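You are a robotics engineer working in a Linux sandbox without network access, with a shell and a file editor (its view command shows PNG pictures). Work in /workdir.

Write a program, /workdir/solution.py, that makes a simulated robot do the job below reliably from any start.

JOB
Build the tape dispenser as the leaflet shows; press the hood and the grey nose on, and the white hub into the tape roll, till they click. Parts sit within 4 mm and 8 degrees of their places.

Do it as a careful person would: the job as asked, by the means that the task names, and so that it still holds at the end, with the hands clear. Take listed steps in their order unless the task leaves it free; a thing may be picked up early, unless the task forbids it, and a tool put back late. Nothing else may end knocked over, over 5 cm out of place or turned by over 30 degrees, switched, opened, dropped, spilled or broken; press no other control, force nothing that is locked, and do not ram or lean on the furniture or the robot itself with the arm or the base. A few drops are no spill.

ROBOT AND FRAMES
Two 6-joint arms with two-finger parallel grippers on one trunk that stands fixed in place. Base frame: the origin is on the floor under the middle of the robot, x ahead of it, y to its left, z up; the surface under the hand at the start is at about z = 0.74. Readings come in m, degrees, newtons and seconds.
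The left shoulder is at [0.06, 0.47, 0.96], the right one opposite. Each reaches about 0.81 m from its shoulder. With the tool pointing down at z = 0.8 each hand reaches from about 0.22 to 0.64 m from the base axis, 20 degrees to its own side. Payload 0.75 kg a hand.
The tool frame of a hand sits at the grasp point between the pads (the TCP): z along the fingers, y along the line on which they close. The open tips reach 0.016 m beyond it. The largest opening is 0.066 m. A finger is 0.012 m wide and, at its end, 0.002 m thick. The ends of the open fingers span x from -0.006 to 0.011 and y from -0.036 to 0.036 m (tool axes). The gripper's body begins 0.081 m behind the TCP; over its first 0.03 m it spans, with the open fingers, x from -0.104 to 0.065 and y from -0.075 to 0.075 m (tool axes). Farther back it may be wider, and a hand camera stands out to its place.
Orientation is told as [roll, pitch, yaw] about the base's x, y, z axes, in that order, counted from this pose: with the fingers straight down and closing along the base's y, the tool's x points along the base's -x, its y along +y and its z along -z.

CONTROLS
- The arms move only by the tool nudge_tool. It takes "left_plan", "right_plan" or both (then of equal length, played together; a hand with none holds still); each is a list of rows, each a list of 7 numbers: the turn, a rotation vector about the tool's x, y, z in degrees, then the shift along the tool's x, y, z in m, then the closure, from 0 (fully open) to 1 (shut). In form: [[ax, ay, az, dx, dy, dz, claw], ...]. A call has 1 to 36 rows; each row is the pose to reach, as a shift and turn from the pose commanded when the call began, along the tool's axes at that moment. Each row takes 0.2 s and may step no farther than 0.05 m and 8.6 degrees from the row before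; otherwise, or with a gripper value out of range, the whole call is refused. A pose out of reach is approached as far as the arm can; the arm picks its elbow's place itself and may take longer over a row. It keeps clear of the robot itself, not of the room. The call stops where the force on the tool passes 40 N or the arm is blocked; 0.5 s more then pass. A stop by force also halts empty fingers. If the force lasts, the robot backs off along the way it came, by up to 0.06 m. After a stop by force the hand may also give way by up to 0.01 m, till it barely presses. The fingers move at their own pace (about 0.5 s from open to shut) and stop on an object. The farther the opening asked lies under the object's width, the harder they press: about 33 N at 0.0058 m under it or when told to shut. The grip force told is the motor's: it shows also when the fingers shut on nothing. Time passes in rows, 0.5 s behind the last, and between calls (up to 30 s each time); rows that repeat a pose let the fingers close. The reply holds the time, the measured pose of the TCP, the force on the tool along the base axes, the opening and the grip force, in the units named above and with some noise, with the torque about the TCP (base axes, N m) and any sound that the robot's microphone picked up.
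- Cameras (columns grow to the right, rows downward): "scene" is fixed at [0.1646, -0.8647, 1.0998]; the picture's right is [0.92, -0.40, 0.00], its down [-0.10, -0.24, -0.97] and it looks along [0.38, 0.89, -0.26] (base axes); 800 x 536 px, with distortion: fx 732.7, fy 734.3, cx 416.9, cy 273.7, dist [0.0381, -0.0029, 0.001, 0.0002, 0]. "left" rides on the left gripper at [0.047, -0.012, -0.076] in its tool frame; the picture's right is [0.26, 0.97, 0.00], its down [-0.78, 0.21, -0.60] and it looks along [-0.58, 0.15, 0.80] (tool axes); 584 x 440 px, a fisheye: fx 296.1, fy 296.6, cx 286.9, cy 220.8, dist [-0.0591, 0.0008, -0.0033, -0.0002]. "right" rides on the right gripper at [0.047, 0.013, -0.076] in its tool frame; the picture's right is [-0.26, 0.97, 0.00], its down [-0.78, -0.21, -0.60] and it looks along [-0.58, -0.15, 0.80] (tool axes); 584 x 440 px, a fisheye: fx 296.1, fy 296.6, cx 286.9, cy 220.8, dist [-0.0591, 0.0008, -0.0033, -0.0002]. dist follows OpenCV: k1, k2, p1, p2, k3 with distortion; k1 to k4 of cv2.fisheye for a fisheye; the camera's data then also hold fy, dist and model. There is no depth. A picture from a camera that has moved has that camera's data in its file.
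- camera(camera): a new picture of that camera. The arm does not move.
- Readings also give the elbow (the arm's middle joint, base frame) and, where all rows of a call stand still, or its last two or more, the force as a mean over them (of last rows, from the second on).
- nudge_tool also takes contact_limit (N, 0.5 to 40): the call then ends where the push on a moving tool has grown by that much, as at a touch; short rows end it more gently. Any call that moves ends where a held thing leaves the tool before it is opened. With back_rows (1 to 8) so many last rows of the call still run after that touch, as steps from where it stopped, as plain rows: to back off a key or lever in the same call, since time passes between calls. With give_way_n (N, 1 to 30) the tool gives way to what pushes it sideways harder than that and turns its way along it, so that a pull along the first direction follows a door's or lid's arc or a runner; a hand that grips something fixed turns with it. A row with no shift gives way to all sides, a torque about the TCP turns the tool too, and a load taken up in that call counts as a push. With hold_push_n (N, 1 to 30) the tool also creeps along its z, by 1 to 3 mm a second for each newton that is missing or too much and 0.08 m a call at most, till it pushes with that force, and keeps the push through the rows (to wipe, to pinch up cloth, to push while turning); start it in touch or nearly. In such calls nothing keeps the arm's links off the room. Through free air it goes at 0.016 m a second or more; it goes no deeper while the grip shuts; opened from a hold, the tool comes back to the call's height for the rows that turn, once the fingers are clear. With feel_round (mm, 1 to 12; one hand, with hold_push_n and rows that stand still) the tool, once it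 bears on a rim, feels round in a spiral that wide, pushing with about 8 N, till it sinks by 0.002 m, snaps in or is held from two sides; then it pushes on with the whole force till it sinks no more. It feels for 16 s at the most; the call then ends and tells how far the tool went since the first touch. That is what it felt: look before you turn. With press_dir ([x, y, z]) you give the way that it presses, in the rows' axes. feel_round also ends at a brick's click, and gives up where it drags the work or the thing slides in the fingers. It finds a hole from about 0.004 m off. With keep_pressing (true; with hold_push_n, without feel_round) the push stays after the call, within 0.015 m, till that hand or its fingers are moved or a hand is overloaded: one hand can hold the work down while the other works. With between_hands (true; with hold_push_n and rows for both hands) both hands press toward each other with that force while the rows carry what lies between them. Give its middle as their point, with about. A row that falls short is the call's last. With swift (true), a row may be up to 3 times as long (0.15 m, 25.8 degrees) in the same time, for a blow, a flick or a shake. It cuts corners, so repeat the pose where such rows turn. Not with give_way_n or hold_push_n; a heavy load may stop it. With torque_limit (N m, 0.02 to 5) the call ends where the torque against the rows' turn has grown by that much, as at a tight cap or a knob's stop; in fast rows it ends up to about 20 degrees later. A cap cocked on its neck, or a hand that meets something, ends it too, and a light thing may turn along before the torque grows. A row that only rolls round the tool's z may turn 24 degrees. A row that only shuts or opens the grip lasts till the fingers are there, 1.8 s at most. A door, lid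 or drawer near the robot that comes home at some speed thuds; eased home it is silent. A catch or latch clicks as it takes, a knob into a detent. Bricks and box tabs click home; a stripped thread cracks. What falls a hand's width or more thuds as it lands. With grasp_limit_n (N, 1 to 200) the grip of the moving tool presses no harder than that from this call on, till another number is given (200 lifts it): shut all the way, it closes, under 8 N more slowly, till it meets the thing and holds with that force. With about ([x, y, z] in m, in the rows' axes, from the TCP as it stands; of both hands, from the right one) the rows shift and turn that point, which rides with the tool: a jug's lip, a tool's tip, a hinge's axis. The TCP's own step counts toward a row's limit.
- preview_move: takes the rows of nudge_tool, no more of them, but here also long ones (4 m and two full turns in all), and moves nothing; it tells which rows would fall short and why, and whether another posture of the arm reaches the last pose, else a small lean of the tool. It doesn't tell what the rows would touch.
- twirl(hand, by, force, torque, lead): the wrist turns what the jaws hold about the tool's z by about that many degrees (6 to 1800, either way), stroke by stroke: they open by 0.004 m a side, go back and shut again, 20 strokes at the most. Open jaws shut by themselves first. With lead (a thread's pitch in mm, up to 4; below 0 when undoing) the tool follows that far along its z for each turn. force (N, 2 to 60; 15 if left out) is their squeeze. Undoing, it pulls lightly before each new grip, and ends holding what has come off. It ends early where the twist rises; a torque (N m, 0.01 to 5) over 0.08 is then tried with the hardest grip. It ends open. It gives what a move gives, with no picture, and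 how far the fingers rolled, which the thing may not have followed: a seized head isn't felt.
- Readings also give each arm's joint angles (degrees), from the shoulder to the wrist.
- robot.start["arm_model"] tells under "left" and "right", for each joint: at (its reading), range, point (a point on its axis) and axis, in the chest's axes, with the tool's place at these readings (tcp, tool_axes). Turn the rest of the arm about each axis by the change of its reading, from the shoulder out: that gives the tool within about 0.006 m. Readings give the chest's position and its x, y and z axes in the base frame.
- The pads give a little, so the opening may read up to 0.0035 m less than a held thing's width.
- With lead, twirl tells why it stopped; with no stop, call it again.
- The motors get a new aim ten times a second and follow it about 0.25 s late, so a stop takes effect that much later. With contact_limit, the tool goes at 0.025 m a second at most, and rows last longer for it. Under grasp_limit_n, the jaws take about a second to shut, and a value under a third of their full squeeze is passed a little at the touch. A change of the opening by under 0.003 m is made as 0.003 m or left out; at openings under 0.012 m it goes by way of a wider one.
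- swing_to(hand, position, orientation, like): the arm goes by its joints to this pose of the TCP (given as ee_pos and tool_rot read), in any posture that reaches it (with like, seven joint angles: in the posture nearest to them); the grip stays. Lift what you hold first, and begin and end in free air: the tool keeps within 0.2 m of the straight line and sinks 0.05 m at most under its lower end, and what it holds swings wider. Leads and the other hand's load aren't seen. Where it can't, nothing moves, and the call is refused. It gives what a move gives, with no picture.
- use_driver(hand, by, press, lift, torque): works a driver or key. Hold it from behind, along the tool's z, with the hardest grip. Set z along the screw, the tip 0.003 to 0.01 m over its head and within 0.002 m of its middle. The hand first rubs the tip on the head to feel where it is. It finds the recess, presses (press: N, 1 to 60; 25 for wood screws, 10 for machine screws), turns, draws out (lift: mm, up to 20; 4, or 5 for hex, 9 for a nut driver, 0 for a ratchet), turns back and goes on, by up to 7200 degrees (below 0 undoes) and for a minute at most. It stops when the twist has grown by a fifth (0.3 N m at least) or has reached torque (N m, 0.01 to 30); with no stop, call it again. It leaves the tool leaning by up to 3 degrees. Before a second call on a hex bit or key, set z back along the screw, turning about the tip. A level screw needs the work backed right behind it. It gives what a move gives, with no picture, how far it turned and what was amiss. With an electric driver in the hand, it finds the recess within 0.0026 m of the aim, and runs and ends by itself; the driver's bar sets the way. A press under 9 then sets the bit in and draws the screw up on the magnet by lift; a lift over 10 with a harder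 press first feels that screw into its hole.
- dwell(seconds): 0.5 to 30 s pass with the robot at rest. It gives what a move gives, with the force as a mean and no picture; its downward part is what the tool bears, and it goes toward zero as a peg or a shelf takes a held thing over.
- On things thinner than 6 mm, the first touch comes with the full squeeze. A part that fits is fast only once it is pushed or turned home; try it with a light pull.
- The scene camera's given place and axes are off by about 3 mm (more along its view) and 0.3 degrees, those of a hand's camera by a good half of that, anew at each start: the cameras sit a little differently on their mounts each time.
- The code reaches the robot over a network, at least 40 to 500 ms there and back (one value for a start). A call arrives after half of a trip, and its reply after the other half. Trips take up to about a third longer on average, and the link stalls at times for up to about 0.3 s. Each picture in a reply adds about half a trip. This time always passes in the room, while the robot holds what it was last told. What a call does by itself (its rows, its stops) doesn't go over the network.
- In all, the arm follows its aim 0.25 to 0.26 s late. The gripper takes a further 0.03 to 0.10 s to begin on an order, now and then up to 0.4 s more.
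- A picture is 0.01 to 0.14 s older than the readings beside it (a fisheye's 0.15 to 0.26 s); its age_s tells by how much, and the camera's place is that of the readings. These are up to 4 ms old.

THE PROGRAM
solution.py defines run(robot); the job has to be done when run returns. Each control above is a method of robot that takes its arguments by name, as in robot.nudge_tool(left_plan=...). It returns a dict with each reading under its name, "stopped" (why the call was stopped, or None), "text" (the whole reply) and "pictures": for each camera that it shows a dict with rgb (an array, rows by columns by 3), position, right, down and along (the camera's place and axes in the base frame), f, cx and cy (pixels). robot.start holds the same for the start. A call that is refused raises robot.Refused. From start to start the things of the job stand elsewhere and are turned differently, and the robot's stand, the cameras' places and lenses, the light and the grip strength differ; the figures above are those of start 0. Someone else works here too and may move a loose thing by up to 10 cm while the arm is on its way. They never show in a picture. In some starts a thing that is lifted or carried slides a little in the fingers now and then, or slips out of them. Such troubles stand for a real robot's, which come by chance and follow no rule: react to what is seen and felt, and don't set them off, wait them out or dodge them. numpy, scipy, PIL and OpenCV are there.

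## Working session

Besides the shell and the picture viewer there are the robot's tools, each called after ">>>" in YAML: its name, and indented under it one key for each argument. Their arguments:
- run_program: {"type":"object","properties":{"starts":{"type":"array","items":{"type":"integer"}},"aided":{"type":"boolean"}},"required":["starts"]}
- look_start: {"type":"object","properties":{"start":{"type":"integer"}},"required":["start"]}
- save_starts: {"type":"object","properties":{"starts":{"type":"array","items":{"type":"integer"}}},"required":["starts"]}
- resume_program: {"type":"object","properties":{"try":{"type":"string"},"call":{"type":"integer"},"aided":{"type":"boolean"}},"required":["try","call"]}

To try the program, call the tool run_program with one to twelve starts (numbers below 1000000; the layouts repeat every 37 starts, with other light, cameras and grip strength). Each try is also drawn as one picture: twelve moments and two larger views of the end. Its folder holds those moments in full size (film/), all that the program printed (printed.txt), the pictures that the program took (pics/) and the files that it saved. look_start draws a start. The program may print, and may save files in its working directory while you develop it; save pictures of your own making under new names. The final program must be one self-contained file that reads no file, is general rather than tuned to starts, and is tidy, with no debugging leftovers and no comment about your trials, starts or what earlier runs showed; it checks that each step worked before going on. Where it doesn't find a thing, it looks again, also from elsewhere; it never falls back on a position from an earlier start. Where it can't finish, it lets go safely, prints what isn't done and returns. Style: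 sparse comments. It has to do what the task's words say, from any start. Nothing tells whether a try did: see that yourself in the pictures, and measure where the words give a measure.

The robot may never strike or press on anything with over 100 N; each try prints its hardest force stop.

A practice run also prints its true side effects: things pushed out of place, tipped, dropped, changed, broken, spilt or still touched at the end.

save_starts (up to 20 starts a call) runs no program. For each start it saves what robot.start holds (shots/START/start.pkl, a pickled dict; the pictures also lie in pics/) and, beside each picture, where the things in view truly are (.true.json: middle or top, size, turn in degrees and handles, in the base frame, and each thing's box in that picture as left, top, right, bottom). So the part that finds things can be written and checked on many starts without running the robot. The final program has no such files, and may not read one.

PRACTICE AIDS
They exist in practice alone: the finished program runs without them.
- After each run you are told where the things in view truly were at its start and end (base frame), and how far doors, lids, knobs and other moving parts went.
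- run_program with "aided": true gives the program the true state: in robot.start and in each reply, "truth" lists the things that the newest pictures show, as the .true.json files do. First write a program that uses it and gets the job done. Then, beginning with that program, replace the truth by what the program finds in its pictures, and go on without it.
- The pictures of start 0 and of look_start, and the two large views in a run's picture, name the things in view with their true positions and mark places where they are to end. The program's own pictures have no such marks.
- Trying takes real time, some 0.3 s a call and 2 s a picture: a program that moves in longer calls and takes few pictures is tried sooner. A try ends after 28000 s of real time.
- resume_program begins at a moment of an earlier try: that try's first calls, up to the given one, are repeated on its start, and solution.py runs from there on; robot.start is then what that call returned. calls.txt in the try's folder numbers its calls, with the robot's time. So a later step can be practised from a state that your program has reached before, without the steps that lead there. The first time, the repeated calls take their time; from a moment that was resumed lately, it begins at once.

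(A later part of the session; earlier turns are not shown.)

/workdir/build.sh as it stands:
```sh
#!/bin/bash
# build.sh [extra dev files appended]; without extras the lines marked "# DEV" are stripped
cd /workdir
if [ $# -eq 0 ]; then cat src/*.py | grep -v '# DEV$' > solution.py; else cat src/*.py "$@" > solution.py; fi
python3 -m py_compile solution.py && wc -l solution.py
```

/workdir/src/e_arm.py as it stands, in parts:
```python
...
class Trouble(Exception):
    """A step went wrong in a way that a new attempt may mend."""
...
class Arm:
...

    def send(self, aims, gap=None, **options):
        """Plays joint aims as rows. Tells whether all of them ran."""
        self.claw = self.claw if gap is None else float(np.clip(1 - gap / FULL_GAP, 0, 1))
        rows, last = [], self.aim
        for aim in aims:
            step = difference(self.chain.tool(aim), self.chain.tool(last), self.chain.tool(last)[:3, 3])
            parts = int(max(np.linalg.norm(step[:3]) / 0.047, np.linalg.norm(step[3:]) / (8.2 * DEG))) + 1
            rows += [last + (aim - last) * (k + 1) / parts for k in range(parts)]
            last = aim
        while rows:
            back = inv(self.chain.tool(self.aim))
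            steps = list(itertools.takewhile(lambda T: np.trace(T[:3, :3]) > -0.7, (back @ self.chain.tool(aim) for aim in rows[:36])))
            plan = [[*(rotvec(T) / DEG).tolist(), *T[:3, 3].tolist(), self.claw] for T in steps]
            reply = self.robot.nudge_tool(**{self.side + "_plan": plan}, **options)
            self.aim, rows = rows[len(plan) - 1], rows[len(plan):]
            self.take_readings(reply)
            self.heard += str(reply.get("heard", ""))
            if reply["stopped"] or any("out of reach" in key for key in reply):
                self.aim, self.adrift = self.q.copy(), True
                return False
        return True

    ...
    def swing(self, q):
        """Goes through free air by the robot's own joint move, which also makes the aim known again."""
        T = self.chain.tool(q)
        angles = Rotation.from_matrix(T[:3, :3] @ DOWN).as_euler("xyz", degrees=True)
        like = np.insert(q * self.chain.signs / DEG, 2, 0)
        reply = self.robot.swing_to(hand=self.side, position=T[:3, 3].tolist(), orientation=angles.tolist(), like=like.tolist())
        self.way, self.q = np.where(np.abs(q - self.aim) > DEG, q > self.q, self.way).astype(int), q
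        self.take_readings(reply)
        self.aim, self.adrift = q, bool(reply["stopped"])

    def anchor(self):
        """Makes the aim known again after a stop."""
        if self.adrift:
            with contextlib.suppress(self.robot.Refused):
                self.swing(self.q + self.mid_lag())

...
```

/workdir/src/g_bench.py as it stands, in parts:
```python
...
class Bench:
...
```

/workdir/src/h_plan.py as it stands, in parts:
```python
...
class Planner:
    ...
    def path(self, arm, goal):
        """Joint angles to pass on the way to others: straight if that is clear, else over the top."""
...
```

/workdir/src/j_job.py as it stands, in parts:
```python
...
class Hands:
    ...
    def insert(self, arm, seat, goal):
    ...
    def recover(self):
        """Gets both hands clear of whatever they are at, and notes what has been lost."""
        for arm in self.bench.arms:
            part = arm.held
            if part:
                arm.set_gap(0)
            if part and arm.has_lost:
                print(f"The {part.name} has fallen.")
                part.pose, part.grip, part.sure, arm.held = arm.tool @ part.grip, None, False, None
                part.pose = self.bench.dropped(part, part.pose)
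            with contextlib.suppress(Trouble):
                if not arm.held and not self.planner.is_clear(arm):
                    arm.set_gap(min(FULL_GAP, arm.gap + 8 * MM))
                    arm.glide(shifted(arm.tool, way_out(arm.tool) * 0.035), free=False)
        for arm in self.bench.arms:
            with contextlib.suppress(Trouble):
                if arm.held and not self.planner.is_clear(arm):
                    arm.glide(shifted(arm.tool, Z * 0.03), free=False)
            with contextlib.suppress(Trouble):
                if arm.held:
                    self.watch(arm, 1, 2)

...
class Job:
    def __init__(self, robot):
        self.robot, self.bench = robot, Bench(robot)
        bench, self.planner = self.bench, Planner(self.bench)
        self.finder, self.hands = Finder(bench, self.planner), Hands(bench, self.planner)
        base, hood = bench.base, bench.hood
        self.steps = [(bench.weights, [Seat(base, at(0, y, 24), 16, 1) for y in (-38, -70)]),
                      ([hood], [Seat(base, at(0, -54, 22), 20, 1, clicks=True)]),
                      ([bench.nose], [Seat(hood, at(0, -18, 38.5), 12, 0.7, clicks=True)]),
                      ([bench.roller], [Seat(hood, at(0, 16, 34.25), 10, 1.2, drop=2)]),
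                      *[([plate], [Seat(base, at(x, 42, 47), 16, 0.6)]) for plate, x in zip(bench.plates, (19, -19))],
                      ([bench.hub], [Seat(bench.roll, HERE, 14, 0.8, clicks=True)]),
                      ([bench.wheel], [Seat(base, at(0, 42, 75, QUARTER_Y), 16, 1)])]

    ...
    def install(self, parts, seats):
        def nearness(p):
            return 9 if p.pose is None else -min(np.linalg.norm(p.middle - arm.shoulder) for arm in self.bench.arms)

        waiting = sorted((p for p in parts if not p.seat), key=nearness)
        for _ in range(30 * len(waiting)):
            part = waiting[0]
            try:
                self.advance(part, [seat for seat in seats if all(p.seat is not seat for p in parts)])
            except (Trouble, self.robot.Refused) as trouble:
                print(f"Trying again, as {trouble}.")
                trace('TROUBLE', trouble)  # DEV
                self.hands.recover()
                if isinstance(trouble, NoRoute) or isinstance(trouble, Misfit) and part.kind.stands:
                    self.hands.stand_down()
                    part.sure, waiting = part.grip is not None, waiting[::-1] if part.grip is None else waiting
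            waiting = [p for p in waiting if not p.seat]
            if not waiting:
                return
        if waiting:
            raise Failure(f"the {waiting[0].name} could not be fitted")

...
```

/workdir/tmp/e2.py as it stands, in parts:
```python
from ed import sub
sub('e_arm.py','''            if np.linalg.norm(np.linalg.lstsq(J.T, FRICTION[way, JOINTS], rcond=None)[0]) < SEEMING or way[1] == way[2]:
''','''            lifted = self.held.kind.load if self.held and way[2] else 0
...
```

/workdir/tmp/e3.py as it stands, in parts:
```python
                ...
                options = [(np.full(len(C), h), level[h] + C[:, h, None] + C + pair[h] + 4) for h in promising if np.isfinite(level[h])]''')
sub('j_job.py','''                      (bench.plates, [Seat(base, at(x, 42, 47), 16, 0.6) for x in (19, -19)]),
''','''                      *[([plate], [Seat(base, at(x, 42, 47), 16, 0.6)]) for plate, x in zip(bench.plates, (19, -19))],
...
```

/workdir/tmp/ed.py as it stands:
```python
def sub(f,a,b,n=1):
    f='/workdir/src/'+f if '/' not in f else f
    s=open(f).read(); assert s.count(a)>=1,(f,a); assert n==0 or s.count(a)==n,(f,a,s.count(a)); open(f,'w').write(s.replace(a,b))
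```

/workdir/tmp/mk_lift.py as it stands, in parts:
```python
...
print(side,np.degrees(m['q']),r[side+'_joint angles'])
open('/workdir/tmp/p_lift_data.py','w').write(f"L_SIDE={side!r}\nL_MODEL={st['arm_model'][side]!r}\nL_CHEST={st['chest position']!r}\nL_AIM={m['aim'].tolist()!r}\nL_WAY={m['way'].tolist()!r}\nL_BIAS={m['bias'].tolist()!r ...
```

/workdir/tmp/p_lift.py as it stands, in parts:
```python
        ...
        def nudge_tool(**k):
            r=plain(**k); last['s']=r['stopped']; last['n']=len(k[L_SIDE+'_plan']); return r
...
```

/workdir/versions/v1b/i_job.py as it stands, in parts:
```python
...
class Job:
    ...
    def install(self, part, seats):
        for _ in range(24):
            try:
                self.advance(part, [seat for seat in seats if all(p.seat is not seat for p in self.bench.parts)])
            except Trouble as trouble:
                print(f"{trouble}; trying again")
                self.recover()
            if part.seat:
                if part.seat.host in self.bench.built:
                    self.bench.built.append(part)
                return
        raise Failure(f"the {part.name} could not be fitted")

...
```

```bash
cd /workdir/tmp && cat ed.py && cat > /tmp/e1.py <<'EOF'
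import sys; sys.path.insert(0,'/workdir/tmp')
from ed import sub
sub('j_job.py', '''            except (Trouble, self.robot.Refused) as trouble:''', '''            except Trouble as trouble:''')
sub('j_job.py', '''                    part.sure, waiting = part.grip is not None, waiting[::-1] if part.grip is None else waiting
''', '''                    if part.grip is None:
                        part.sure, waiting = False, waiting[::-1]
''')
sub('j_job.py', '''        self.robot, self.bench = robot, Bench(robot)
        bench, self.planner = self.bench, Planner(self.bench)
''', '''        self.bench = bench = Bench(robot)
        self.planner = Planner(bench)
''')
sub('e_arm.py', '''    def send(self, aims, gap=None, **options):''', '''    def order(self, control, **arguments):
        try:
            return control(**arguments)
        except self.robot.Refused as refusal:
            raise Trouble(f"a move of the {self.side} arm was refused") from refusal

    def send(self, aims, gap=None, **options):''')
sub('e_arm.py', '''reply = self.robot.nudge_tool(**{self.side + "_plan": plan}, **options)''', '''reply = self.order(self.robot.nudge_tool, **{self.side + "_plan": plan}, **options)''')
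sub('e_arm.py', '''reply = self.robot.swing_to(hand=self.side,''', '''reply = self.order(self.robot.swing_to, hand=self.side,''')
sub('e_arm.py', '''contextlib.suppress(self.robot.Refused)''', '''contextlib.suppress(Trouble)''')
EOF
python3 /tmp/e1.py; cd /workdir; cat tmp/rec.py tmp/p_job.py; cp -r src versions/v5; ./build.sh tmp/rec.py tmp/p_job.py
```

```text
def sub(f,a,b,n=1):
    f='/workdir/src/'+f if '/' not in f else f
    s=open(f).read(); assert s.count(a)>=1,(f,a); assert n==0 or s.count(a)==n,(f,a,s.count(a)); open(f,'w').write(s.replace(a,b))
import pickle, time, traceback, sys
class Recorder:
    def __init__(self, robot):
        self.robot, self.start, self.log, self.Refused = robot, robot.start, [], robot.Refused
    def __getattr__(self, name):
        def call(**kw):
            r = getattr(self.robot, name)(**kw)
            self.log.append((name, kw, {k: ({c: {a: b for a, b in p.items() if a != 'rgb'} for c, p in v.items()} if k == 'pictures' else v) for k, v in r.items()}))
            return r
        return call
    def count(self): return '#%d/p%d'%(len(self.log),sum(l[0]=='camera' for l in self.log))
    def save(self, **more):
        st = {k: ({c: {a: b for a, b in p.items() if a != 'rgb'} for c, p in v.items()} if k == 'pictures' else v) for k, v in self.start.items()}
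        pickle.dump(dict(start=st, log=self.log, **more), open('log.pkl', 'wb'))
np.set_printoptions(precision=2, suppress=True, linewidth=170)
def fmt(s): return np.r_[np.asarray(s)[:3]*1e3,np.degrees(np.asarray(s)[3:])]

MOVES=[]; REC=[]
def trace(*a): print(REC[0].count() if REC else '',*a)
def dev_run(robot, body):
    import sys
    robot=Recorder(robot); REC[:]=[robot]; out=sys.stdout; sys.stdout=open('trace.txt','w') if type(robot.robot).__name__!='Replay' else out
    try: body(robot)
    except Exception: traceback.print_exc(file=sys.stdout)
    finally:
        robot.save(moves=MOVES)
        if sys.stdout is not out:
            sys.stdout.close(); sys.stdout=out; print('\n'.join(l[:110] for l in open('trace.txt').read().split('\n') if l and not l.startswith('#'))[-420:])
plain_run=run
def run(robot): dev_run(robot,plain_run)
2218 solution.py
```

>>> run_program:
  starts: [160,162,163,165,167,169,170,173,175,179,153,149]

```text
start 160: the program ran to its end; ended at 637 s after 353 calls; force stops 0; side effects: none; picture: runs/019_start160/film.png
truly, at the start (base frame, m): side plate middle [0.436, 0.25, 0.792], turned -90.0 degrees; iron weight middle [0.582, -0.065, 0.752], turned 16.0 degrees; side plate middle [0.484, 0.25, 0.792], turned -90.0 degrees; iron weight middle [0.531, -0.236, 0.767], turned 141.0 degrees; guide roller middle [0.33, -0.035, 0.76], turned -90.0 degrees; tape hub middle [0.335, 0.1, 0.778], turned -90.0 degrees; weight hood middle [0.388, -0.143, 0.77], turned -153.0 degrees; grey tape nose middle [0.27, 0.048, 0.757], turned -157.0 degrees; new tape roll middle [0.335, 0.24, 0.779], turned -90.0 degrees; dispenser base middle [0.45, 0.03, 0.76], turned -90.0 degrees; dispenser work board middle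 [0.41, 0.03, 0.758], turned -90.0 degrees; tape dispenser leaflet middle [0.736, -0.024, 0.873], turned -78.0 degrees
truly, at the end (base frame, m): side plate middle [0.431, 0.071, 0.796], turned -90.0 degrees; side plate middle [0.469, 0.071, 0.796], turned -91.0 degrees; guide roller middle [0.45, -0.009, 0.805], turned -91.0 degrees; tape hub middle [0.45, 0.071, 0.824], turned 89.0 degrees; weight hood middle [0.45, -0.025, 0.792], turned -90.0 degrees; grey tape nose middle [0.45, -0.043, 0.81], turned -91.0 degrees; new tape roll middle [0.45, 0.071, 0.824], turned 89.0 degrees; rusty reject tab middle [0.575, -0.503, 0.764], turned -90.0 degrees; black plastic sleeve middle [0.575, -0.467, 0.761], turned -90.0 degrees; bright steel tab middle [0.575, -0.431, 0.764], turned -90.0 degrees; bright steel tab middle [0.575, -0.539, 0.764], turned -90.0 degrees; bright steel tab middle [0.625, -0.485, 0.764], turned -90.0 degrees; black plastic sleeve middle [0.625, -0.449, 0.761], turned -90.0 degrees; black plastic sleeve middle [0.625, -0.521, 0.761], turned -90.0 degrees
The tape dispenser is built.

start 162: the program ran to its end; ended at 592 s after 336 calls; force stops 0; side effects: none; picture: runs/019_start162/film.png
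truly, at the start (base frame, m): side plate middle [0.436, 0.3, 0.792], turned -90.0 degrees; iron weight middle [0.565, 0.041, 0.763], turned 124.0 degrees; side plate middle [0.484, 0.3, 0.792], turned -90.0 degrees; iron weight middle [0.51, -0.051, 0.767], turned -19.0 degrees; guide roller middle [0.33, 0.014, 0.76], turned -90.0 degrees; tape hub middle [0.335, 0.15, 0.778], turned -90.0 degrees; weight hood middle [0.421, -0.259, 0.767], turned -133.0 degrees; grey tape nose middle [0.302, 0.062, 0.757], turned -99.0 degrees; new tape roll middle [0.335, 0.29, 0.779], turned -90.0 degrees; dispenser work board middle [0.41, 0.08, 0.758], turned -90.0 degrees; dispenser base middle [0.45, 0.08, 0.76], turned -90.0 degrees
truly, at the end (base frame, m): side plate middle [0.432, 0.123, 0.796], turned -90.0 degrees; side plate middle [0.47, 0.123, 0.796], turned -90.0 degrees; guide roller middle [0.45, 0.044, 0.805], turned -91.0 degrees; tape hub middle [0.453, 0.123, 0.824], turned 90.0 degrees; weight hood middle [0.451, 0.027, 0.792], turned -91.0 degrees; grey tape nose middle [0.451, 0.009, 0.81], turned -90.0 degrees; new tape roll middle [0.453, 0.123, 0.824], turned 90.0 degrees; black plastic sleeve middle [0.575, -0.417, 0.761], turned -90.0 degrees; blue pack middle [0.58, -0.62, 0.755], turned -90.0 degrees; black plastic sleeve middle [0.625, -0.471, 0.761], turned -90.0 degrees; bright steel tab middle [0.625, -0.435, 0.764], turned -90.0 degrees; black plastic sleeve middle [0.625, -0.399, 0.761], turned -90.0 degrees
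The tape dispenser is built.

start 163: the program ran to its end; ended at 1006 s after 461 calls; force stops 1, the hardest at 40 N; side effects: none; picture: runs/019_start163/film.png
truly, at the start (base frame, m): side plate middle [0.486, 0.25, 0.792], turned -90.0 degrees; iron weight middle [0.61, 0.071, 0.764], turned 75.0 degrees; side plate middle [0.534, 0.25, 0.792], turned -90.0 degrees; iron weight middle [0.555, -0.266, 0.767], turned -168.0 degrees; guide roller middle [0.38, -0.036, 0.76], turned -90.0 degrees; tape hub middle [0.385, 0.1, 0.778], turned -90.0 degrees; weight hood middle [0.344, -0.285, 0.77], turned -121.0 degrees; grey tape nose middle [0.287, 0.015, 0.748], turned -14.0 degrees; new tape roll middle [0.385, 0.24, 0.779], turned -90.0 degrees; dispenser base middle [0.5, 0.03, 0.76], turned -90.0 degrees; dispenser work board middle [0.46, 0.03, 0.758], turned -90.0 degrees
truly, at the end (base frame, m): side plate middle [0.483, 0.072, 0.796], turned -90.0 degrees; side plate middle [0.521, 0.072, 0.796], turned -90.0 degrees; guide roller middle [0.501, -0.009, 0.805], turned -91.0 degrees; tape hub middle [0.501, 0.072, 0.824], turned 90.0 degrees; weight hood middle [0.502, -0.024, 0.792], turned -90.0 degrees; grey tape nose middle [0.502, -0.042, 0.81], turned -90.0 degrees; new tape roll middle [0.501, 0.072, 0.824], turned 90.0 degrees; black plastic sleeve middle [0.625, -0.467, 0.761], turned -90.0 degrees; bright steel tab middle [0.625, -0.431, 0.764], turned -90.0 degrees
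Trying again, as the left arm was stopped on its way.
The weight has fallen.
Trying again, as the right arm was stopped on its way.
The weight has fallen.
The tape dispenser is built.

start 165: the program ran to its end; ended at 623 s after 306 calls; force stops 0; side effects: none; picture: runs/019_start165/film.png
truly, at the start (base frame, m): side plate middle [0.436, 0.25, 0.792], turned -90.0 degrees; iron weight middle [0.478, -0.103, 0.767], turned 52.0 degrees; side plate middle [0.484, 0.25, 0.792], turned -90.0 degrees; iron weight middle [0.538, 0.003, 0.767], turned 76.0 degrees; guide roller middle [0.33, -0.035, 0.76], turned -90.0 degrees; tape hub middle [0.335, 0.1, 0.778], turned -90.0 degrees; weight hood middle [0.388, -0.129, 0.77], turned 46.0 degrees; grey tape nose middle [0.269, -0.239, 0.757], turned -170.0 degrees; new tape roll middle [0.335, 0.24, 0.779], turned -90.0 degrees; dispenser base middle [0.45, 0.03, 0.76], turned -90.0 degrees; dispenser work board middle [0.41, 0.03, 0.758], turned -90.0 degrees; tape dispenser leaflet middle [0.728, 0.105, 0.873], turned -91.0 degrees
truly, at the end (base frame, m): side plate middle [0.432, 0.072, 0.796], turned -90.0 degrees; side plate middle [0.47, 0.072, 0.796], turned -90.0 degrees; guide roller middle [0.452, -0.008, 0.805], turned -90.0 degrees; tape hub middle [0.451, 0.073, 0.824], turned 90.0 degrees; weight hood middle [0.451, -0.024, 0.792], turned -90.0 degrees; grey tape nose middle [0.451, -0.042, 0.81], turned -90.0 degrees; new tape roll middle [0.451, 0.073, 0.824], turned 90.0 degrees; rusty reject tab middle [0.575, -0.503, 0.764], turned -90.0 degrees; black plastic sleeve middle [0.575, -0.467, 0.761], turned -90.0 degrees; bright steel tab middle [0.575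, -0.431, 0.764], turned -90.0 degrees; bright steel tab middle [0.575, -0.539, 0.764], turned -90.0 degrees; bright steel tab middle [0.625, -0.485, 0.764], turned -90.0 degrees; black plastic sleeve middle [0.625, -0.449, 0.761], turned -90.0 degrees; black plastic sleeve middle [0.625, -0.521, 0.761], turned -90.0 degrees
The tape dispenser is built.

start 167: the program ran to its end; ended at 689 s after 326 calls; force stops 0; side effects: none; picture: runs/019_start167/film.png
truly, at the start (base frame, m): side plate middle [0.486, 0.2, 0.792], turned -90.0 degrees; iron weight middle [0.619, -0.172, 0.763], turned 124.0 degrees; side plate middle [0.534, 0.2, 0.792], turned -90.0 degrees; iron weight middle [0.622, -0.287, 0.762], turned -111.0 degrees; guide roller middle [0.38, -0.086, 0.76], turned -90.0 degrees; tape hub middle [0.385, 0.05, 0.778], turned -90.0 degrees; weight hood middle [0.325, -0.282, 0.77], turned -61.0 degrees; grey tape nose middle [0.391, -0.353, 0.753], turned -83.0 degrees; new tape roll middle [0.385, 0.19, 0.779], turned -90.0 degrees; dispenser base middle [0.5, -0.02, 0.76], turned -90.0 degrees; dispenser work board middle [0.46, -0.02, 0.758], turned -90.0 degrees; tape dispenser leaflet middle [0.763, 0.095, 0.873], turned -82.0 degrees
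truly, at the end (base frame, m): side plate middle [0.48, 0.02, 0.796], turned -90.0 degrees; side plate middle [0.518, 0.02, 0.796], turned -90.0 degrees; guide roller middle [0.498, -0.06, 0.805], turned -90.0 degrees; tape hub middle [0.5, 0.02, 0.824], turned 90.0 degrees; weight hood middle [0.499, -0.075, 0.792], turned -90.0 degrees; grey tape nose middle [0.499, -0.093, 0.81], turned -90.0 degrees; new tape roll middle [0.5, 0.02, 0.824], turned 90.0 degrees; bright steel tab middle [0.625, -0.481, 0.764], turned -90.0 degrees; black plastic sleeve middle [0.625, -0.517, 0.761], turned -90.0 degrees; rusty reject tab middle [0.625, -0.553, 0.764], turned -90.0 degrees
The tape dispenser is built.

start 169: the program ran to its end; ended at 683 s after 358 calls; force stops 0; side effects: none; picture: runs/019_start169/film.png
truly, at the start (base frame, m): side plate middle [0.486, 0.25, 0.792], turned -90.0 degrees; iron weight middle [0.613, -0.174, 0.764], turned 137.0 degrees; side plate middle [0.534, 0.25, 0.792], turned -90.0 degrees; iron weight middle [0.578, 0.052, 0.767], turned -121.0 degrees; guide roller middle [0.38, -0.035, 0.76], turned -90.0 degrees; tape hub middle [0.385, 0.1, 0.778], turned -90.0 degrees; weight hood middle [0.355, -0.212, 0.77], turned 16.0 degrees; grey tape nose middle [0.472, -0.193, 0.757], turned -55.0 degrees; new tape roll middle [0.385, 0.24, 0.779], turned -90.0 degrees; dispenser base middle [0.5, 0.03, 0.76], turned -90.0 degrees; dispenser work board middle [0.46, 0.03, 0.758], turned -90.0 degrees
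truly, at the end (base frame, m): side plate middle [0.481, 0.072, 0.796], turned -90.0 degrees; side plate middle [0.519, 0.073, 0.796], turned -90.0 degrees; guide roller middle [0.501, -0.008, 0.805], turned -90.0 degrees; tape hub middle [0.5, 0.072, 0.824], turned 91.0 degrees; weight hood middle [0.501, -0.024, 0.792], turned -90.0 degrees; grey tape nose middle [0.501, -0.042, 0.81], turned -90.0 degrees; new tape roll middle [0.5, 0.072, 0.824], turned 91.0 degrees; black plastic sleeve middle [0.625, -0.467, 0.761], turned -90.0 degrees
The tape dispenser is built.

start 170: the program ran to its end; ended at 688 s after 382 calls; force stops 0; side effects: none; picture: runs/019_start170/film.png
truly, at the start (base frame, m): side plate middle [0.486, 0.25, 0.792], turned -90.0 degrees; iron weight middle [0.638, -0.195, 0.752], turned -43.0 degrees; side plate middle [0.534, 0.25, 0.792], turned -90.0 degrees; iron weight middle [0.581, -0.238, 0.767], turned 17.0 degrees; guide roller middle [0.38, -0.035, 0.76], turned -90.0 degrees; tape hub middle [0.385, 0.1, 0.778], turned -90.0 degrees; weight hood middle [0.338, -0.254, 0.77], turned -45.0 degrees; grey tape nose middle [0.498, -0.109, 0.757], turned -31.0 degrees; new tape roll middle [0.385, 0.24, 0.779], turned -90.0 degrees; dispenser work board middle [0.46, 0.03, 0.758], turned -90.0 degrees; dispenser base middle [0.5, 0.03, 0.76], turned -90.0 degrees
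truly, at the end (base frame, m): side plate middle [0.48, 0.072, 0.796], turned -89.0 degrees; side plate middle [0.519, 0.072, 0.796], turned -90.0 degrees; guide roller middle [0.499, -0.007, 0.805], turned -88.0 degrees; tape hub middle [0.499, 0.072, 0.824], turned 91.0 degrees; weight hood middle [0.5, -0.024, 0.792], turned -89.0 degrees; grey tape nose middle [0.501, -0.041, 0.81], turned -89.0 degrees; new tape roll middle [0.499, 0.072, 0.824], turned 91.0 degrees; rusty reject tab middle [0.625, -0.503, 0.764], turned -90.0 degrees; black plastic sleeve middle [0.625, -0.467, 0.761], turned -90.0 degrees; bright steel tab middle [0.625, -0.431, 0.764], turned -90.0 degrees
The tape dispenser is built.

start 173: the program ran to its end; ended at 388 s after 101 calls; force stops 0; side effects: none; picture: runs/019_start173/film.png
truly, at the start (base frame, m): side plate middle [0.486, 0.2, 0.792], turned -90.0 degrees; iron weight middle [0.615, -0.229, 0.763], turned 91.0 degrees; side plate middle [0.534, 0.2, 0.792], turned -90.0 degrees; iron weight middle [0.53, -0.27, 0.769], turned -90.0 degrees; guide roller middle [0.38, -0.085, 0.76], turned -90.0 degrees; tape hub middle [0.385, 0.05, 0.778], turned -90.0 degrees; weight hood middle [0.457, -0.334, 0.77], turned 164.0 degrees; grey tape nose middle [0.365, -0.352, 0.753], turned -96.0 degrees; new tape roll middle [0.385, 0.19, 0.779], turned -90.0 degrees; dispenser work board middle [0.46, -0.02, 0.758], turned -90.0 degrees; dispenser base middle [0.5, -0.02, 0.76], turned -90.0 degrees
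truly, at the end (base frame, m): side plate middle [0.486, 0.2, 0.792], turned -90.0 degrees; iron weight middle [0.5, -0.058, 0.773], turned 90.0 degrees; side plate middle [0.534, 0.2, 0.792], turned -90.0 degrees; iron weight middle [0.53, -0.27, 0.769], turned -90.0 degrees; guide roller middle [0.38, -0.085, 0.76], turned -90.0 degrees; tape hub middle [0.385, 0.05, 0.778], turned -90.0 degrees; weight hood middle [0.457, -0.334, 0.77], turned 164.0 degrees; grey tape nose middle [0.365, -0.352, 0.753], turned -96.0 degrees; new tape roll middle [0.385, 0.19, 0.779], turned -90.0 degrees
 seats
           ~~~~~~~~~~~~~~~~^^^^^^^^^^^^^^^^^^^^^^^^^^^^^^^^^^^^^^^^^^^^^^^^^^^^^^^^^^^^^^^^^^^^^^^^^^^^^^^^^^^
  File "solution.py", line 1857, in find
    raise Failure(f"the {part.name} is not to be found")
<run_path>.Failure: the weight is not to be found
Stopping, as the weight is not to be found.
Not done: fitting the weight, fitting the hood, fitting the nose, fitting the roller, fitting the side plate,

start 175: the program ran to its end; ended at 705 s after 383 calls; force stops 0; side effects: none; picture: runs/019_start175/film.png
truly, at the start (base frame, m): side plate middle [0.486, 0.25, 0.792], turned -90.0 degrees; iron weight middle [0.525, -0.276, 0.767], turned 110.0 degrees; side plate middle [0.534, 0.25, 0.792], turned -90.0 degrees; iron weight middle [0.581, -0.101, 0.767], turned 32.0 degrees; guide roller middle [0.38, -0.035, 0.76], turned -90.0 degrees; tape hub middle [0.385, 0.1, 0.778], turned -90.0 degrees; weight hood middle [0.349, -0.276, 0.77], turned -157.0 degrees; grey tape nose middle [0.287, 0.045, 0.748], turned 37.0 degrees; new tape roll middle [0.385, 0.24, 0.779], turned -90.0 degrees; dispenser work board middle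 [0.46, 0.03, 0.758], turned -90.0 degrees; dispenser base middle [0.5, 0.03, 0.76], turned -90.0 degrees; tape dispenser leaflet middle [0.754, -0.051, 0.873], turned -95.0 degrees
truly, at the end (base frame, m): side plate middle [0.481, 0.072, 0.796], turned -90.0 degrees; side plate middle [0.519, 0.072, 0.796], turned -90.0 degrees; guide roller middle [0.499, -0.008, 0.805], turned -89.0 degrees; tape hub middle [0.501, 0.073, 0.824], turned 91.0 degrees; weight hood middle [0.501, -0.024, 0.792], turned -90.0 degrees; grey tape nose middle [0.501, -0.042, 0.81], turned -89.0 degrees; new tape roll middle [0.501, 0.073, 0.824], turned 91.0 degrees; rusty reject tab middle [0.625, -0.503, 0.764], turned -90.0 degrees; black plastic sleeve middle [0.625, -0.467, 0.761], turned -90.0 degrees; bright steel tab middle [0.625, -0.431, 0.764], turned -90.0 degrees
Trying again, as the nose is not where it was.
The tape dispenser is built.

start 179: the program ran to its end; ended at 598 s after 347 calls; force stops 0; side effects: none; picture: runs/019_start179/film.png
truly, at the start (base frame, m): side plate middle [0.436, 0.25, 0.792], turned -90.0 degrees; iron weight middle [0.537, -0.025, 0.767], turned 80.0 degrees; side plate middle [0.484, 0.25, 0.792], turned -90.0 degrees; iron weight middle [0.588, -0.169, 0.752], turned 13.0 degrees; guide roller middle [0.33, -0.035, 0.76], turned -90.0 degrees; tape hub middle [0.335, 0.1, 0.778], turned -90.0 degrees; weight hood middle [0.41, -0.218, 0.77], turned 77.0 degrees; grey tape nose middle [0.412, -0.146, 0.757], turned -27.0 degrees; new tape roll middle [0.335, 0.24, 0.779], turned -90.0 degrees; dispenser work board middle [0.41, 0.03, 0.758], turned -90.0 degrees; dispenser base middle [0.45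, 0.03, 0.76], turned -90.0 degrees; tape dispenser leaflet middle [0.733, 0.098, 0.873], turned -106.0 degrees
truly, at the end (base frame, m): side plate middle [0.431, 0.071, 0.796], turned -90.0 degrees; side plate middle [0.47, 0.071, 0.796], turned -90.0 degrees; guide roller middle [0.448, -0.009, 0.805], turned -90.0 degrees; tape hub middle [0.45, 0.071, 0.824], turned 90.0 degrees; weight hood middle [0.45, -0.025, 0.792], turned -91.0 degrees; grey tape nose middle [0.45, -0.043, 0.81], turned -91.0 degrees; new tape roll middle [0.45, 0.071, 0.824], turned 90.0 degrees
The tape dispenser is built.

start 153: the program ran to its end; ended at 739 s after 359 calls; force stops 0; side effects: none; picture: runs/019_start153/film.png
truly, at the start (base frame, m): side plate middle [0.486, 0.2, 0.792], turned -90.0 degrees; iron weight middle [0.572, -0.043, 0.767], turned 151.0 degrees; side plate middle [0.534, 0.2, 0.792], turned -90.0 degrees; iron weight middle [0.615, -0.209, 0.758], turned -179.0 degrees; guide roller middle [0.38, -0.086, 0.76], turned -90.0 degrees; tape hub middle [0.385, 0.05, 0.778], turned -90.0 degrees; weight hood middle [0.459, -0.205, 0.77], turned 96.0 degrees; grey tape nose middle [0.308, -0.253, 0.753], turned -179.0 degrees; new tape roll middle [0.385, 0.19, 0.779], turned -90.0 degrees; dispenser work board middle [0.46, -0.02, 0.758], turned -90.0 degrees; dispenser base middle [0.5, -0.02, 0.76], turned -90.0 degrees
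truly, at the end (base frame, m): side plate middle [0.481, 0.02, 0.796], turned -90.0 degrees; side plate middle [0.519, 0.021, 0.796], turned -90.0 degrees; guide roller middle [0.499, -0.059, 0.805], turned -90.0 degrees; tape hub middle [0.499, 0.02, 0.824], turned 90.0 degrees; weight hood middle [0.5, -0.075, 0.792], turned -90.0 degrees; grey tape nose middle [0.5, -0.093, 0.81], turned -90.0 degrees; new tape roll middle [0.499, 0.02, 0.824], turned 90.0 degrees; bright steel tab middle [0.625, -0.481, 0.764], turned -90.0 degrees; black plastic sleeve middle [0.625, -0.517, 0.761], turned -90.0 degrees
The tape dispenser is built.

start 149: the program ran to its end; ended at 588 s after 179 calls; force stops 2, the hardest at 40 N; side effects: none; picture: runs/019_start149/film.png
truly, at the start (base frame, m): side plate middle [0.486, 0.3, 0.792], turned -90.0 degrees; iron weight middle [0.576, 0.018, 0.767], turned -178.0 degrees; side plate middle [0.534, 0.3, 0.792], turned -90.0 degrees; iron weight middle [0.618, -0.136, 0.763], turned 75.0 degrees; guide roller middle [0.38, 0.014, 0.76], turned -90.0 degrees; tape hub middle [0.385, 0.15, 0.778], turned -90.0 degrees; weight hood middle [0.429, -0.184, 0.77], turned 60.0 degrees; grey tape nose middle [0.506, -0.276, 0.748], turned 10.0 degrees; new tape roll middle [0.385, 0.29, 0.779], turned -90.0 degrees; dispenser base middle [0.5, 0.08, 0.76], turned -90.0 degrees; dispenser work board middle [0.46, 0.08, 0.758], turned -90.0 degrees; tape dispenser leaflet middle [0.78, 0.14, 0.873], turned -76.0 degrees
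truly, at the end (base frame, m): side plate middle [0.486, 0.3, 0.792], turned -90.0 degrees; side plate middle [0.534, 0.3, 0.792], turned -90.0 degrees; guide roller middle [0.38, 0.014, 0.76], turned -90.0 degrees; tape hub middle [0.385, 0.15, 0.778], turned -90.0 degrees; weight hood middle [0.501, 0.027, 0.792], turned -90.0 degrees; grey tape nose middle [0.465, -0.325, 0.748], turned 8.0 degrees; new tape roll middle [0.385, 0.29, 0.779], turned -90.0 degrees; black plastic sleeve middle [0.625, -0.417, 0.761], turned -90.0 degrees; bright steel tab middle [0.625, -0.381, 0.764], turned -90.0 degrees
t in seats
           ~~~~~~~~~~~~~~~~^^^^^^^^^^^^^^^^^^^^^^^^^^^^^^^^^^^^^^^^^^^^^^^^^^^^^^^^^^^^^^^^^^^^^^^^^^^^^^^^^^^
  File "solution.py", line 1857, in find
    raise Failure(f"the {part.name} is not to be found")
<run_path>.Failure: the nose is not to be found
Stopping, as the nose is not to be found.
Not done: fitting the nose, fitting the roller, fitting the side plate, fitting the side plate, fitting the hu
```

```bash
cd /workdir && cut -c1-220 runs/019_start173/trace.txt | grep -v '  grip\|  hover\|  sunk' | head -80
```

```text
#4/p1 survey left 0.204 0.474 1
#6/p2 survey left 0.116 0.328 1
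#9/p3 survey left 0.094 0.253 1
#12/p4 survey left 0.053 0.177 1
#14/p5 survey left 0.047 0.147 1
#16/p6 survey left 0.032 0.108 1
#16/p6 hood candidates [(np.float64(0.92), 0.62, array([ -43., -314.,   22.])), (np.float64(0.15), 0.08, array([ 121., -210.,   20.])), (np.float64(-0.8), 0.23, array([201.,  85.,  12.]))]
#16/p6 weight candidates [(np.float64(1.18), 0.66, array([ 115., -209.,   14.])), (np.float64(0.35), 0.23, array([-140., -338.,   13.])), (np.float64(0.53), 0.31, array([  36., -257.,   19.]))]
#16/p6 weight candidates [(np.float64(0.35), 0.23, array([-140., -338.,   13.])), (np.float64(0.21), 0.13, array([  52., -272.,   18.])), (np.float64(0.1), 0.18, array([-97., 192.,  19.]))]
#16/p6 nose candidates [(np.float64(1.23), 0.73, array([-135., -332.,    4.])), (np.float64(0.48), 0.25, array([  44., -259.,   20.])), (np.float64(0.32), 0.38, array([ -53., -344.,   -2.]))]
#23/p8  inspect weight 2 (np.float64(1.29), np.float64(0.3), 0.77, 349, array([  0.32,  -0.1 ,  -0.05,  55.47,   1.8 , 171.04]))
#23/p8 weight route 1.7 0 [('right', 24, False, 'seat', 40)]
#25/p9   confirm 0.95 127 [ 0.05  0.05 -0.13  0.25  0.13  0.25] loc 0.83
#28/p10   at grasp [-0.22  1.25  0.03 -0.31  0.22  0.43]
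#32/p12 weight route 1.1 1 [('right', 24, False, 'seat', 40)]
#47/p17   confirm 0.87 129 [ 0.04 -0.02 -0.47 -0.03  0.07  0.07] loc 0.72
#47/p17  seated [ 0.61  0.08 -0.47 -0.03  0.07 -0.06] False
#53/p19 survey right 0.294 0.677 1
#53/p19 weight candidates [(np.float64(0.91), 0.66, array([  56., -224.,   10.])), (np.float64(0.25), 0.29, array([-122.,    9.,   21.])), (np.float64(0.28), 0.29, array([ -76., -346.,   11.]))]
#59/p21  inspect weight 2 (np.float64(0.13), np.float64(0.09), 0.2, 369, array([  -3.55,    2.21,   16.72,  114.79,  -29.71, -124.2 ]))
#62/p22 survey right 0.152 0.466 1
#62/p22 weight candidates [(np.float64(0.22), 0.24, array([  -2., -327.,   23.])), (np.float64(0.28), 0.29, array([ -76., -346.,   11.])), (np.float64(-0.01), 0.12, array([-167., -334.,   15.]))]
#65/p23 survey right 0.13 0.362 1
#65/p23 weight candidates [(np.float64(0.28), 0.29, array([ -76., -346.,   11.])), (np.float64(0.23), 0.24, array([  -2., -328.,   23.])), (np.float64(0.25), 0.25, array([-121.,   18.,   19.]))]
#67/p24 survey right 0.107 0.265 1
#67/p24 weight candidates [(np.float64(0.28), 0.29, array([ -76., -346.,   11.])), (np.float64(0.23), 0.24, array([  -2., -328.,   23.])), (np.float64(0.04), 0.13, array([-96., 233.,  18.]))]
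#71/p25 survey right 0.072 0.205 1
#71/p25 weight candidates [(np.float64(0.28), 0.29, array([ -76., -346.,   11.])), (np.float64(0.23), 0.24, array([  -2., -328.,   23.])), (np.float64(0.1), 0.14, array([-87., 224.,  18.]))]
#74/p26 survey right 0.056 0.166 1
#74/p26 weight candidates [(np.float64(0.28), 0.29, array([ -76., -346.,   11.])), (np.float64(0.2), 0.18, array([  -3., -327.,   23.])), (np.float64(0.1), 0.14, array([-87., 224.,  18.]))]
#76/p27 survey right 0.049 0.124 1
#76/p27 weight candidates [(np.float64(0.28), 0.29, array([ -76., -346.,   11.])), (np.float64(-0.02), 0.15, array([-93., 233.,  15.])), (np.float64(0.2), 0.18, array([  -3., -327.,   23.]))]
#80/p28 survey right 0.034 0.102 1
#80/p28 weight candidates [(np.float64(0.28), 0.29, array([ -76., -346.,   11.])), (np.float64(-0.02), 0.15, array([-93., 233.,  15.])), (np.float64(0.2), 0.18, array([  -3., -327.,   23.]))]
#84/p29 survey right 0.033 0.088 1
#84/p29 weight candidates [(np.float64(0.28), 0.29, array([ -76., -346.,   11.])), (np.float64(0.15), 0.15, array([-87., 223.,  18.])), (np.float64(0.2), 0.18, array([  -3., -327.,   23.]))]
#87/p30 survey right 0.028 0.082 1
#87/p30 weight candidates [(np.float64(0.15), 0.15, array([-87., 223.,  18.])), (np.float64(0.15), 0.13, array([  -5., -332.,   18.])), (np.float64(0.5), 0.33, array([  40., -250.,   20.]))]
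#90/p31 survey right 0.027 0.062 1
#90/p31 weight candidates [(np.float64(-0.03), 0.14, array([-96., 227.,  20.])), (np.float64(0.15), 0.13, array([  -5., -332.,   18.])), (np.float64(0.5), 0.33, array([  40., -250.,   20.]))]
#92/p32 survey right 0.025 0.058 1
#92/p32 weight candidates [(np.float64(-0.03), 0.14, array([-96., 227.,  20.])), (np.float64(0.15), 0.13, array([  -5., -332.,   18.])), (np.float64(0.5), 0.33, array([  40., -250.,   20.]))]
#96/p33 survey right 0.023 0.055 1
#96/p33 weight candidates [(np.float64(-0.03), 0.14, array([-96., 227.,  20.])), (np.float64(0.15), 0.13, array([  -5., -332.,   18.])), (np.float64(0.5), 0.33, array([  40., -250.,   20.]))]
#100/p34 survey right 0.025 0.053 1
#100/p34 weight candidates [(np.float64(-0.03), 0.14, array([-96., 227.,  20.])), (np.float64(0.15), 0.13, array([  -5., -332.,   18.])), (np.float64(0.5), 0.33, array([  40., -250.,   20.]))]
Traceback (most recent call last):
  File "solution.py", line 2182, in run
    job.build()
    ~~~~~~~~~^^
  File "solution.py", line 2174, in build
    self.install(parts, seats)
    ~~~~~~~~~~~~^^^^^^^^^^^^^^
  File "solution.py", line 2137, in install
    self.advance(part, [seat for seat in seats if all(p.seat is not seat for p in parts)])
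    ~~~~~~~~~~~~^^^^^^^^^^^^^^^^^^^^^^^^^^^^^^^^^^^^^^^^^^^^^^^^^^^^^^^^^^^^^^^^^^^^^^^^^^
  File "solution.py", line 2113, in advance
    return self.finder.find(part, [seat.home(part, HERE if part.pose is None else part.pose) for seat in seats])
           ~~~~~~~~~~~~~~~~^^^^^^^^^^^^^^^^^^^^^^^^^^^^^^^^^^^^^^^^^^^^^^^^^^^^^^^^^^^^^^^^^^^^^^^^^^^^^^^^^^^^^
  File "solution.py", line 1857, in find
    raise Failure(f"the {part.name} is not to be found")
<run_path>.Failure: the weight is not to be found
Stopping, as the weight is not to be found.
Not done: fitting the weight, fitting the hood, fitting the nose, fitting the roller, fitting the side plate, fitting the side plate, fitting the hub, fitting the hub with the roll.
```

```bash
cd /workdir && cut -c1-220 runs/019_start149/trace.txt | grep -v '  grip\|  hover\|  sunk\|  press' | head -100; cat tmp/rp.py tmp/tsus.py
```

```text
#4/p1 survey left 0.216 0.506 1
#6/p2 survey left 0.135 0.363 1
#8/p3 survey left 0.094 0.272 1
#10/p4 survey left 0.069 0.211 1
#12/p5 survey left 0.053 0.175 1
#15/p6 survey left 0.048 0.155 1
#17/p7 survey left 0.043 0.118 1
#20/p8 survey left 0.036 0.104 1
#22/p9 survey left 0.033 0.093 1
#22/p9 hood candidates [(np.float64(0.81), 0.51, array([ -71., -265.,   22.])), (np.float64(0.2), 0.1, array([ 118., -218.,   23.])), (np.float64(-0.34), 0.0, array([196., 146.,  12.]))]
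#22/p9 weight candidates [(np.float64(1.29), 0.8, array([ 77., -63.,  18.])), (np.float64(1.17), 0.69, array([ 119., -216.,   14.])), (np.float64(0.35), 0.09, array([ 151., -242.,    9.]))]
#22/p9 weight candidates [(np.float64(1.17), 0.69, array([ 119., -216.,   14.])), (np.float64(0.35), 0.09, array([ 151., -242.,    9.])), (np.float64(0.38), 0.19, array([  93., -181.,   20.]))]
#22/p9 nose candidates [(np.float64(0.34), 0.44, array([ 112., -192.,    7.])), (np.float64(0.3), 0.25, array([-153., -333.,    6.])), (np.float64(0.49), 0.47, array([   0., -332.,    5.]))]
#26/p11  inspect weight 2 (np.float64(1.23), np.float64(0.38), 0.78, 316, array([  -0.06,   -0.  ,    0.05, -179.82,   -7.73,   -0.1 ]))
#26/p11 weight route 4.8 0 [('left', 40, False, 'seat', 40)]
#32/p12   confirm 0.89 154 [-0.09  0.23  0.21  0.32 -0.19  0.21] loc 0.58
#35/p13   at grasp [-0.28 -1.42 -0.59  0.08  0.24  0.17]
#39/p15 weight route 1.6 1 [('left', 40, False, 'seat', 41)]
Trying again, as the left arm was stopped on its way.
#40/p15 TROUBLE the left arm was stopped on its way
#42/p16 weight route 1.6 1 [('left', 40, False, 'seat', 40)]
Trying again, as the left arm was stopped on its way.
#44/p16 TROUBLE the left arm was stopped on its way
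#46/p17 weight route 1.6 1 [('left', 40, False, 'seat', 40)]
#67/p22   confirm 0.61 117 [ 1.35 -0.06 -1.1   0.01 -0.57  0.04] loc 0.57
#67/p22  seated [ 0.38 -0.62 -1.1   0.01 -0.57  0.09] False
#74/p24  inspect weight 2 (np.float64(1.22), np.float64(0.32), 0.68, 322, array([   0.23,   -0.  ,   -0.03, -164.16,   48.13,   48.92]))
#74/p24 weight route 6.7 0 [('right', 40, False, 'seat', 55)]
#79/p25   confirm 0.77 163 [ 0.12  0.15 -0.17  0.2   0.28 -0.29] loc 0.51
#82/p26   at grasp [0.42 0.1  0.17 0.17 0.1  0.2 ]
#86/p28 weight route 2.3 1 [('right', 40, False, 'seat', 56)]
#99/p32   confirm 0.75 117 [ 0.07  0.65  0.16 -0.02  0.12  0.6 ] loc 0.53
#99/p32  seated [ 0.18  1.12  0.16 -0.02  0.12  0.65] False
#103/p34  inspect hood 2 (np.float64(0.79), np.float64(0.28), 0.53, 826, array([-0.04,  0.06, -0.12,  0.03, -0.04, -0.27]))
#103/p34 hood route 5.0 0 [('right', 48, False, 'seat', 30)]
#105/p35   confirm 0.69 407 [-0.11 -0.09 -0.51 -0.14  0.27  0.05] loc 0.67
#108/p36   at grasp [ 0.05  0.09  1.2   0.06 -0.08 -0.07]
#112/p38 hood route 3.6 1 [('right', 48, False, 'seat', 30)]
#129/p41   confirm 0.56 430 [-0.09  0.18 -0.12  0.91  0.69  0.28] loc 0.56
#129/p41  seated [-0.05  0.2  -0.12  0.91  0.69  0.37] True
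#133/p43 survey left 0.307 0.721 1
#133/p43 nose candidates [(np.float64(1.14), 0.83, array([   6., -362.,    5.])), (np.float64(0.25), 0.16, array([-109., -341.,    6.])), (np.float64(0.36), 0.2, array([ -77., -344.,    6.]))]
#138/p45  inspect nose 2 (np.float64(0.24), np.float64(0.01), 0.07, 319, array([ 10.42,   2.94,  -1.54, -25.64,  87.78,  14.58]))
#142/p46 survey left 0.191 0.511 1
#142/p46 nose candidates [(np.float64(0.18), 0.19, array([  23., -337.,    6.])), (np.float64(0.16), 0.3, array([-157., -333.,    1.])), (np.float64(0.1), 0.16, array([-111., -335.,    5.]))]
#144/p47 survey left 0.126 0.373 1
#144/p47 nose candidates [(np.float64(0.11), 0.17, array([-112., -333.,    7.])), (np.float64(0.34), 0.24, array([-152., -327.,    7.])), (np.float64(0.3), 0.13, array([ -82., -339.,    5.]))]
#146/p48 survey left 0.107 0.275 1
#146/p48 nose candidates [(np.float64(0.11), 0.17, array([-112., -333.,    7.])), (np.float64(0.34), 0.24, array([-152., -327.,    7.])), (np.float64(0.3), 0.13, array([ -82., -339.,    5.]))]
#148/p49 survey left 0.078 0.217 1
#148/p49 nose candidates [(np.float64(0.11), 0.17, array([-112., -333.,    7.])), (np.float64(0.34), 0.24, array([-152., -327.,    7.])), (np.float64(0.3), 0.13, array([ -82., -339.,    5.]))]
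#151/p50 survey left 0.065 0.176 1
#151/p50 nose candidates [(np.float64(0.11), 0.17, array([-112., -333.,    7.])), (np.float64(0.34), 0.24, array([-152., -327.,    7.])), (np.float64(0.3), 0.13, array([ -82., -339.,    5.]))]
#153/p51 survey left 0.045 0.131 1
#153/p51 nose candidates [(np.float64(0.11), 0.17, array([-112., -333.,    7.])), (np.float64(0.34), 0.24, array([-152., -327.,    7.])), (np.float64(0.3), 0.13, array([ -82., -339.,    5.]))]
#155/p52 survey left 0.036 0.115 1
#155/p52 nose candidates [(np.float64(0.11), 0.17, array([-112., -333.,    7.])), (np.float64(0.65), 0.34, array([ -38., -431.,   -1.])), (np.float64(0.3), 0.13, array([ -82., -339.,    5.]))]
#161/p54  inspect nose 2 (np.float64(0.69), np.float64(0.1), 0.16, 350, array([ -2.15,  -0.86,   4.64,  -1.21, -90.52, -18.56]))
#165/p56  again nose 4 (np.float64(0.49), np.float64(0.02), 0.15, 683, array([ -4.29,  -3.39,   4.31,  -7.32, -90.64, -24.56]))
#168/p57 survey left 0.034 0.105 1
#168/p57 nose candidates [(np.float64(0.6), 0.17, array([ -34., -416.,    3.])), (np.float64(0.15), 0.12, array([-112., -321.,   11.])), (np.float64(0.1), 0.16, array([-140., -332.,    7.]))]
#170/p58 survey left 0.029 0.093 1
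#170/p58 nose candidates [(np.float64(0.6), 0.17, array([ -34., -416.,    3.])), (np.float64(0.15), 0.12, array([-112., -321.,   11.])), (np.float64(0.1), 0.16, array([-140., -332.,    7.]))]
#172/p59 survey left 0.031 0.085 1
#172/p59 nose candidates [(np.float64(0.6), 0.17, array([ -34., -416.,    3.])), (np.float64(0.15), 0.12, array([-111., -324.,   13.])), (np.float64(0.21), 0.14, array([-144., -330.,   13.]))]
#174/p60 survey left 0.026 0.064 1
#174/p60 nose candidates [(np.float64(0.6), 0.17, array([ -34., -416.,    3.])), (np.float64(0.15), 0.12, array([-111., -324.,   13.])), (np.float64(0.21), 0.14, array([-144., -330.,   13.]))]
#176/p61 survey left 0.023 0.058 1
#176/p61 nose candidates [(np.float64(0.6), 0.17, array([ -34., -416.,    3.])), (np.float64(0.15), 0.12, array([-111., -324.,   13.])), (np.float64(0.21), 0.14, array([-144., -330.,   13.]))]
#178/p62 survey left 0.021 0.055 1
#178/p62 nose candidates [(np.float64(0.6), 0.17, array([ -34., -416.,    3.])), (np.float64(0.15), 0.12, array([-111., -324.,   13.])), (np.float64(0.21), 0.14, array([-144., -330.,   13.]))]
Traceback (most recent call last):
  File "solution.py", line 2182, in run
    job.build()
    ~~~~~~~~~^^
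  File "solution.py", line 2174, in build
    self.install(parts, seats)
    ~~~~~~~~~~~~^^^^^^^^^^^^^^
  File "solution.py", line 2137, in install
    self.advance(part, [seat for seat in seats if all(p.seat is not seat for p in parts)])
    ~~~~~~~~~~~~^^^^^^^^^^^^^^^^^^^^^^^^^^^^^^^^^^^^^^^^^^^^^^^^^^^^^^^^^^^^^^^^^^^^^^^^^^
  File "solution.py", line 2113, in advance
    return self.finder.find(part, [seat.home(part, HERE if part.pose is None else part.pose) for seat in seats])
           ~~~~~~~~~~~~~~~~^^^^^^^^^^^^^^^^^^^^^^^^^^^^^^^^^^^^^^^^^^^^^^^^^^^^^^^^^^^^^^^^^^^^^^^^^^^^^^^^^^^^^
  File "solution.py", line 1857, in find
    raise Failure(f"the {part.name} is not to be found")
<run_path>.Failure: the nose is not to be found
Stopping, as the nose is not to be found.
Not done: fitting the nose, fitting the roller, fitting the side plate, fitting the side plate, fitting the hub, fitting the hub with the roll.
"""replay(run, program=None): replays a run offline with that run's own solution.py (or current src + program); LOOKS holds every hand picture"""
from dev import *
import io,contextlib
def replay(run,program=None,stop=None,quiet=True):
    R=Replay(run,stop); G={'__name__':'x'}
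    code=open(R.dir+'/solution.py').read() if program is None else ''.join(open(f).read() for f in sorted(glob.glob('/workdir/src/*.py'))+['/workdir/tmp/rec.py',program])
    exec(compile(code,'sol','exec'),G); G['Recorder'].save=lambda s,**k:None
    LOOKS=[]; B=G['Bench']; old=B.locate
    def locate(self,arm,view,*a,**k):
        G['bench']=self; guess=view.pose; r=old(self,arm,view,*a,**k); LOOKS.append(types.SimpleNamespace(view=view,things=self.things(),others=self.clutter(arm),arm=arm,n=R.n,guess=guess,q=arm.q,held=arm.held)); return r
    B.locate=locate
    try:
        with contextlib.redirect_stdout(io.StringIO() if quiet else sys.stdout): G['run'](R)
    except EndOfLog: pass
    except Exception as e: print('replay error',repr(e))
    return G,LOOKS
def look_at_call(LOOKS,n): return min(LOOKS,key=lambda l:abs(l.n-n))
def overlay(l,scale=1.5,crop=None):
    v=l.view; im=show(v,l.things,l.others,scale=scale,crop=None)
    if l.held:
        h=v.hiding; v.hiding=h[:2]; c=Contour(v,[(h[2][0],v.pose@h[2][1])],l.things,2.5); v.hiding=h
        for p in (c.uv if c.count else []): cv2.circle(im,tuple(int(t) for t in ((p+0.5)*scale-0.5)*16),12,(0,255,255),-1,cv2.LINE_AA,4)
    if crop: x0,y0,x1,y1=[int(t*scale) for t in crop]; im=im[y0:y1,x0:x1]
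    cv2.putText(im,f'#{l.n}',(3,14),0,0.5,(255,255,255)); return im
if __name__=='__main__':
    ns=[int(a) for a in sys.argv[2:]]; G,L=replay(sys.argv[1],stop=max(ns)+1); ims=[overlay(look_at_call(L,n),1.4 if len(ns)<3 else 1) for n in ns]
    w=2 if len(ims)<5 else 3
    ims+=[ims[0]*0]*(-len(ims)%w if len(ims)>1 else 0); cv2.imwrite('/workdir/tmp/o.png',np.vstack([np.hstack(ims[i:i+w]) for i in range(0,len(ims),w)]))
"""replays a run with its own code up to the n-th call of a Finder method, then swaps in the current code"""
from dev import *
import io,contextlib
class Hit(BaseException): pass
def upto(run,cls,method,nth=1):
    R=Replay(run); G={'__name__':'x'}; exec(compile(open(R.dir+'/solution.py').read(),'sol','exec'),G); G['Recorder'].save=lambda s,**k:None
    old=getattr(G[cls],method); box=dict(n=0)
    def hook(self,*a,**k):
        box['n']+=1
        if box['n']==nth: box.update(self=self,args=a); raise Hit
        return old(self,*a,**k)
    setattr(G[cls],method,hook)
    try:
        with contextlib.redirect_stdout(io.StringIO()): G['run'](R)
    except Hit: pass
    setattr(G[cls],method,old)
    return G,box['self'],box['args'],R
def renew(finder):
    for o in [finder,finder.bench,finder.planner,*finder.views,*finder.bench.arms]: o.__class__=globals()[type(o).__name__]
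    K=kinds(); old=finder.bench.kinds
    for p in finder.bench.parts+[finder.bench.wheel]:
        p.kind=K[next(n for n,k in old.items() if k is p.kind)]; p.shape=p.kind.shape
    finder.bench.kinds=K
    GROUND[:]=GROUND
if __name__=='__main__':
  for run in sys.argv[2:]:
    G,f,a,R=upto('015_start'+run,'Finder','candidates'); b=f.bench
    parts=[b.hood,b.weights[0],b.nose]
    o=[b.suspects(p,f.views,4) for p in parts]; renew(f); t=time.time(); n=[b.suspects(p,f.views,4) for p in parts]
    for p,x,y in zip(parts,o,n): print(run,p.name,[tuple((v[:2]*1e3).round().astype(int).tolist()) for v in x],'->',[tuple((v*1e3).round().astype(int).tolist()) for v in y])
```

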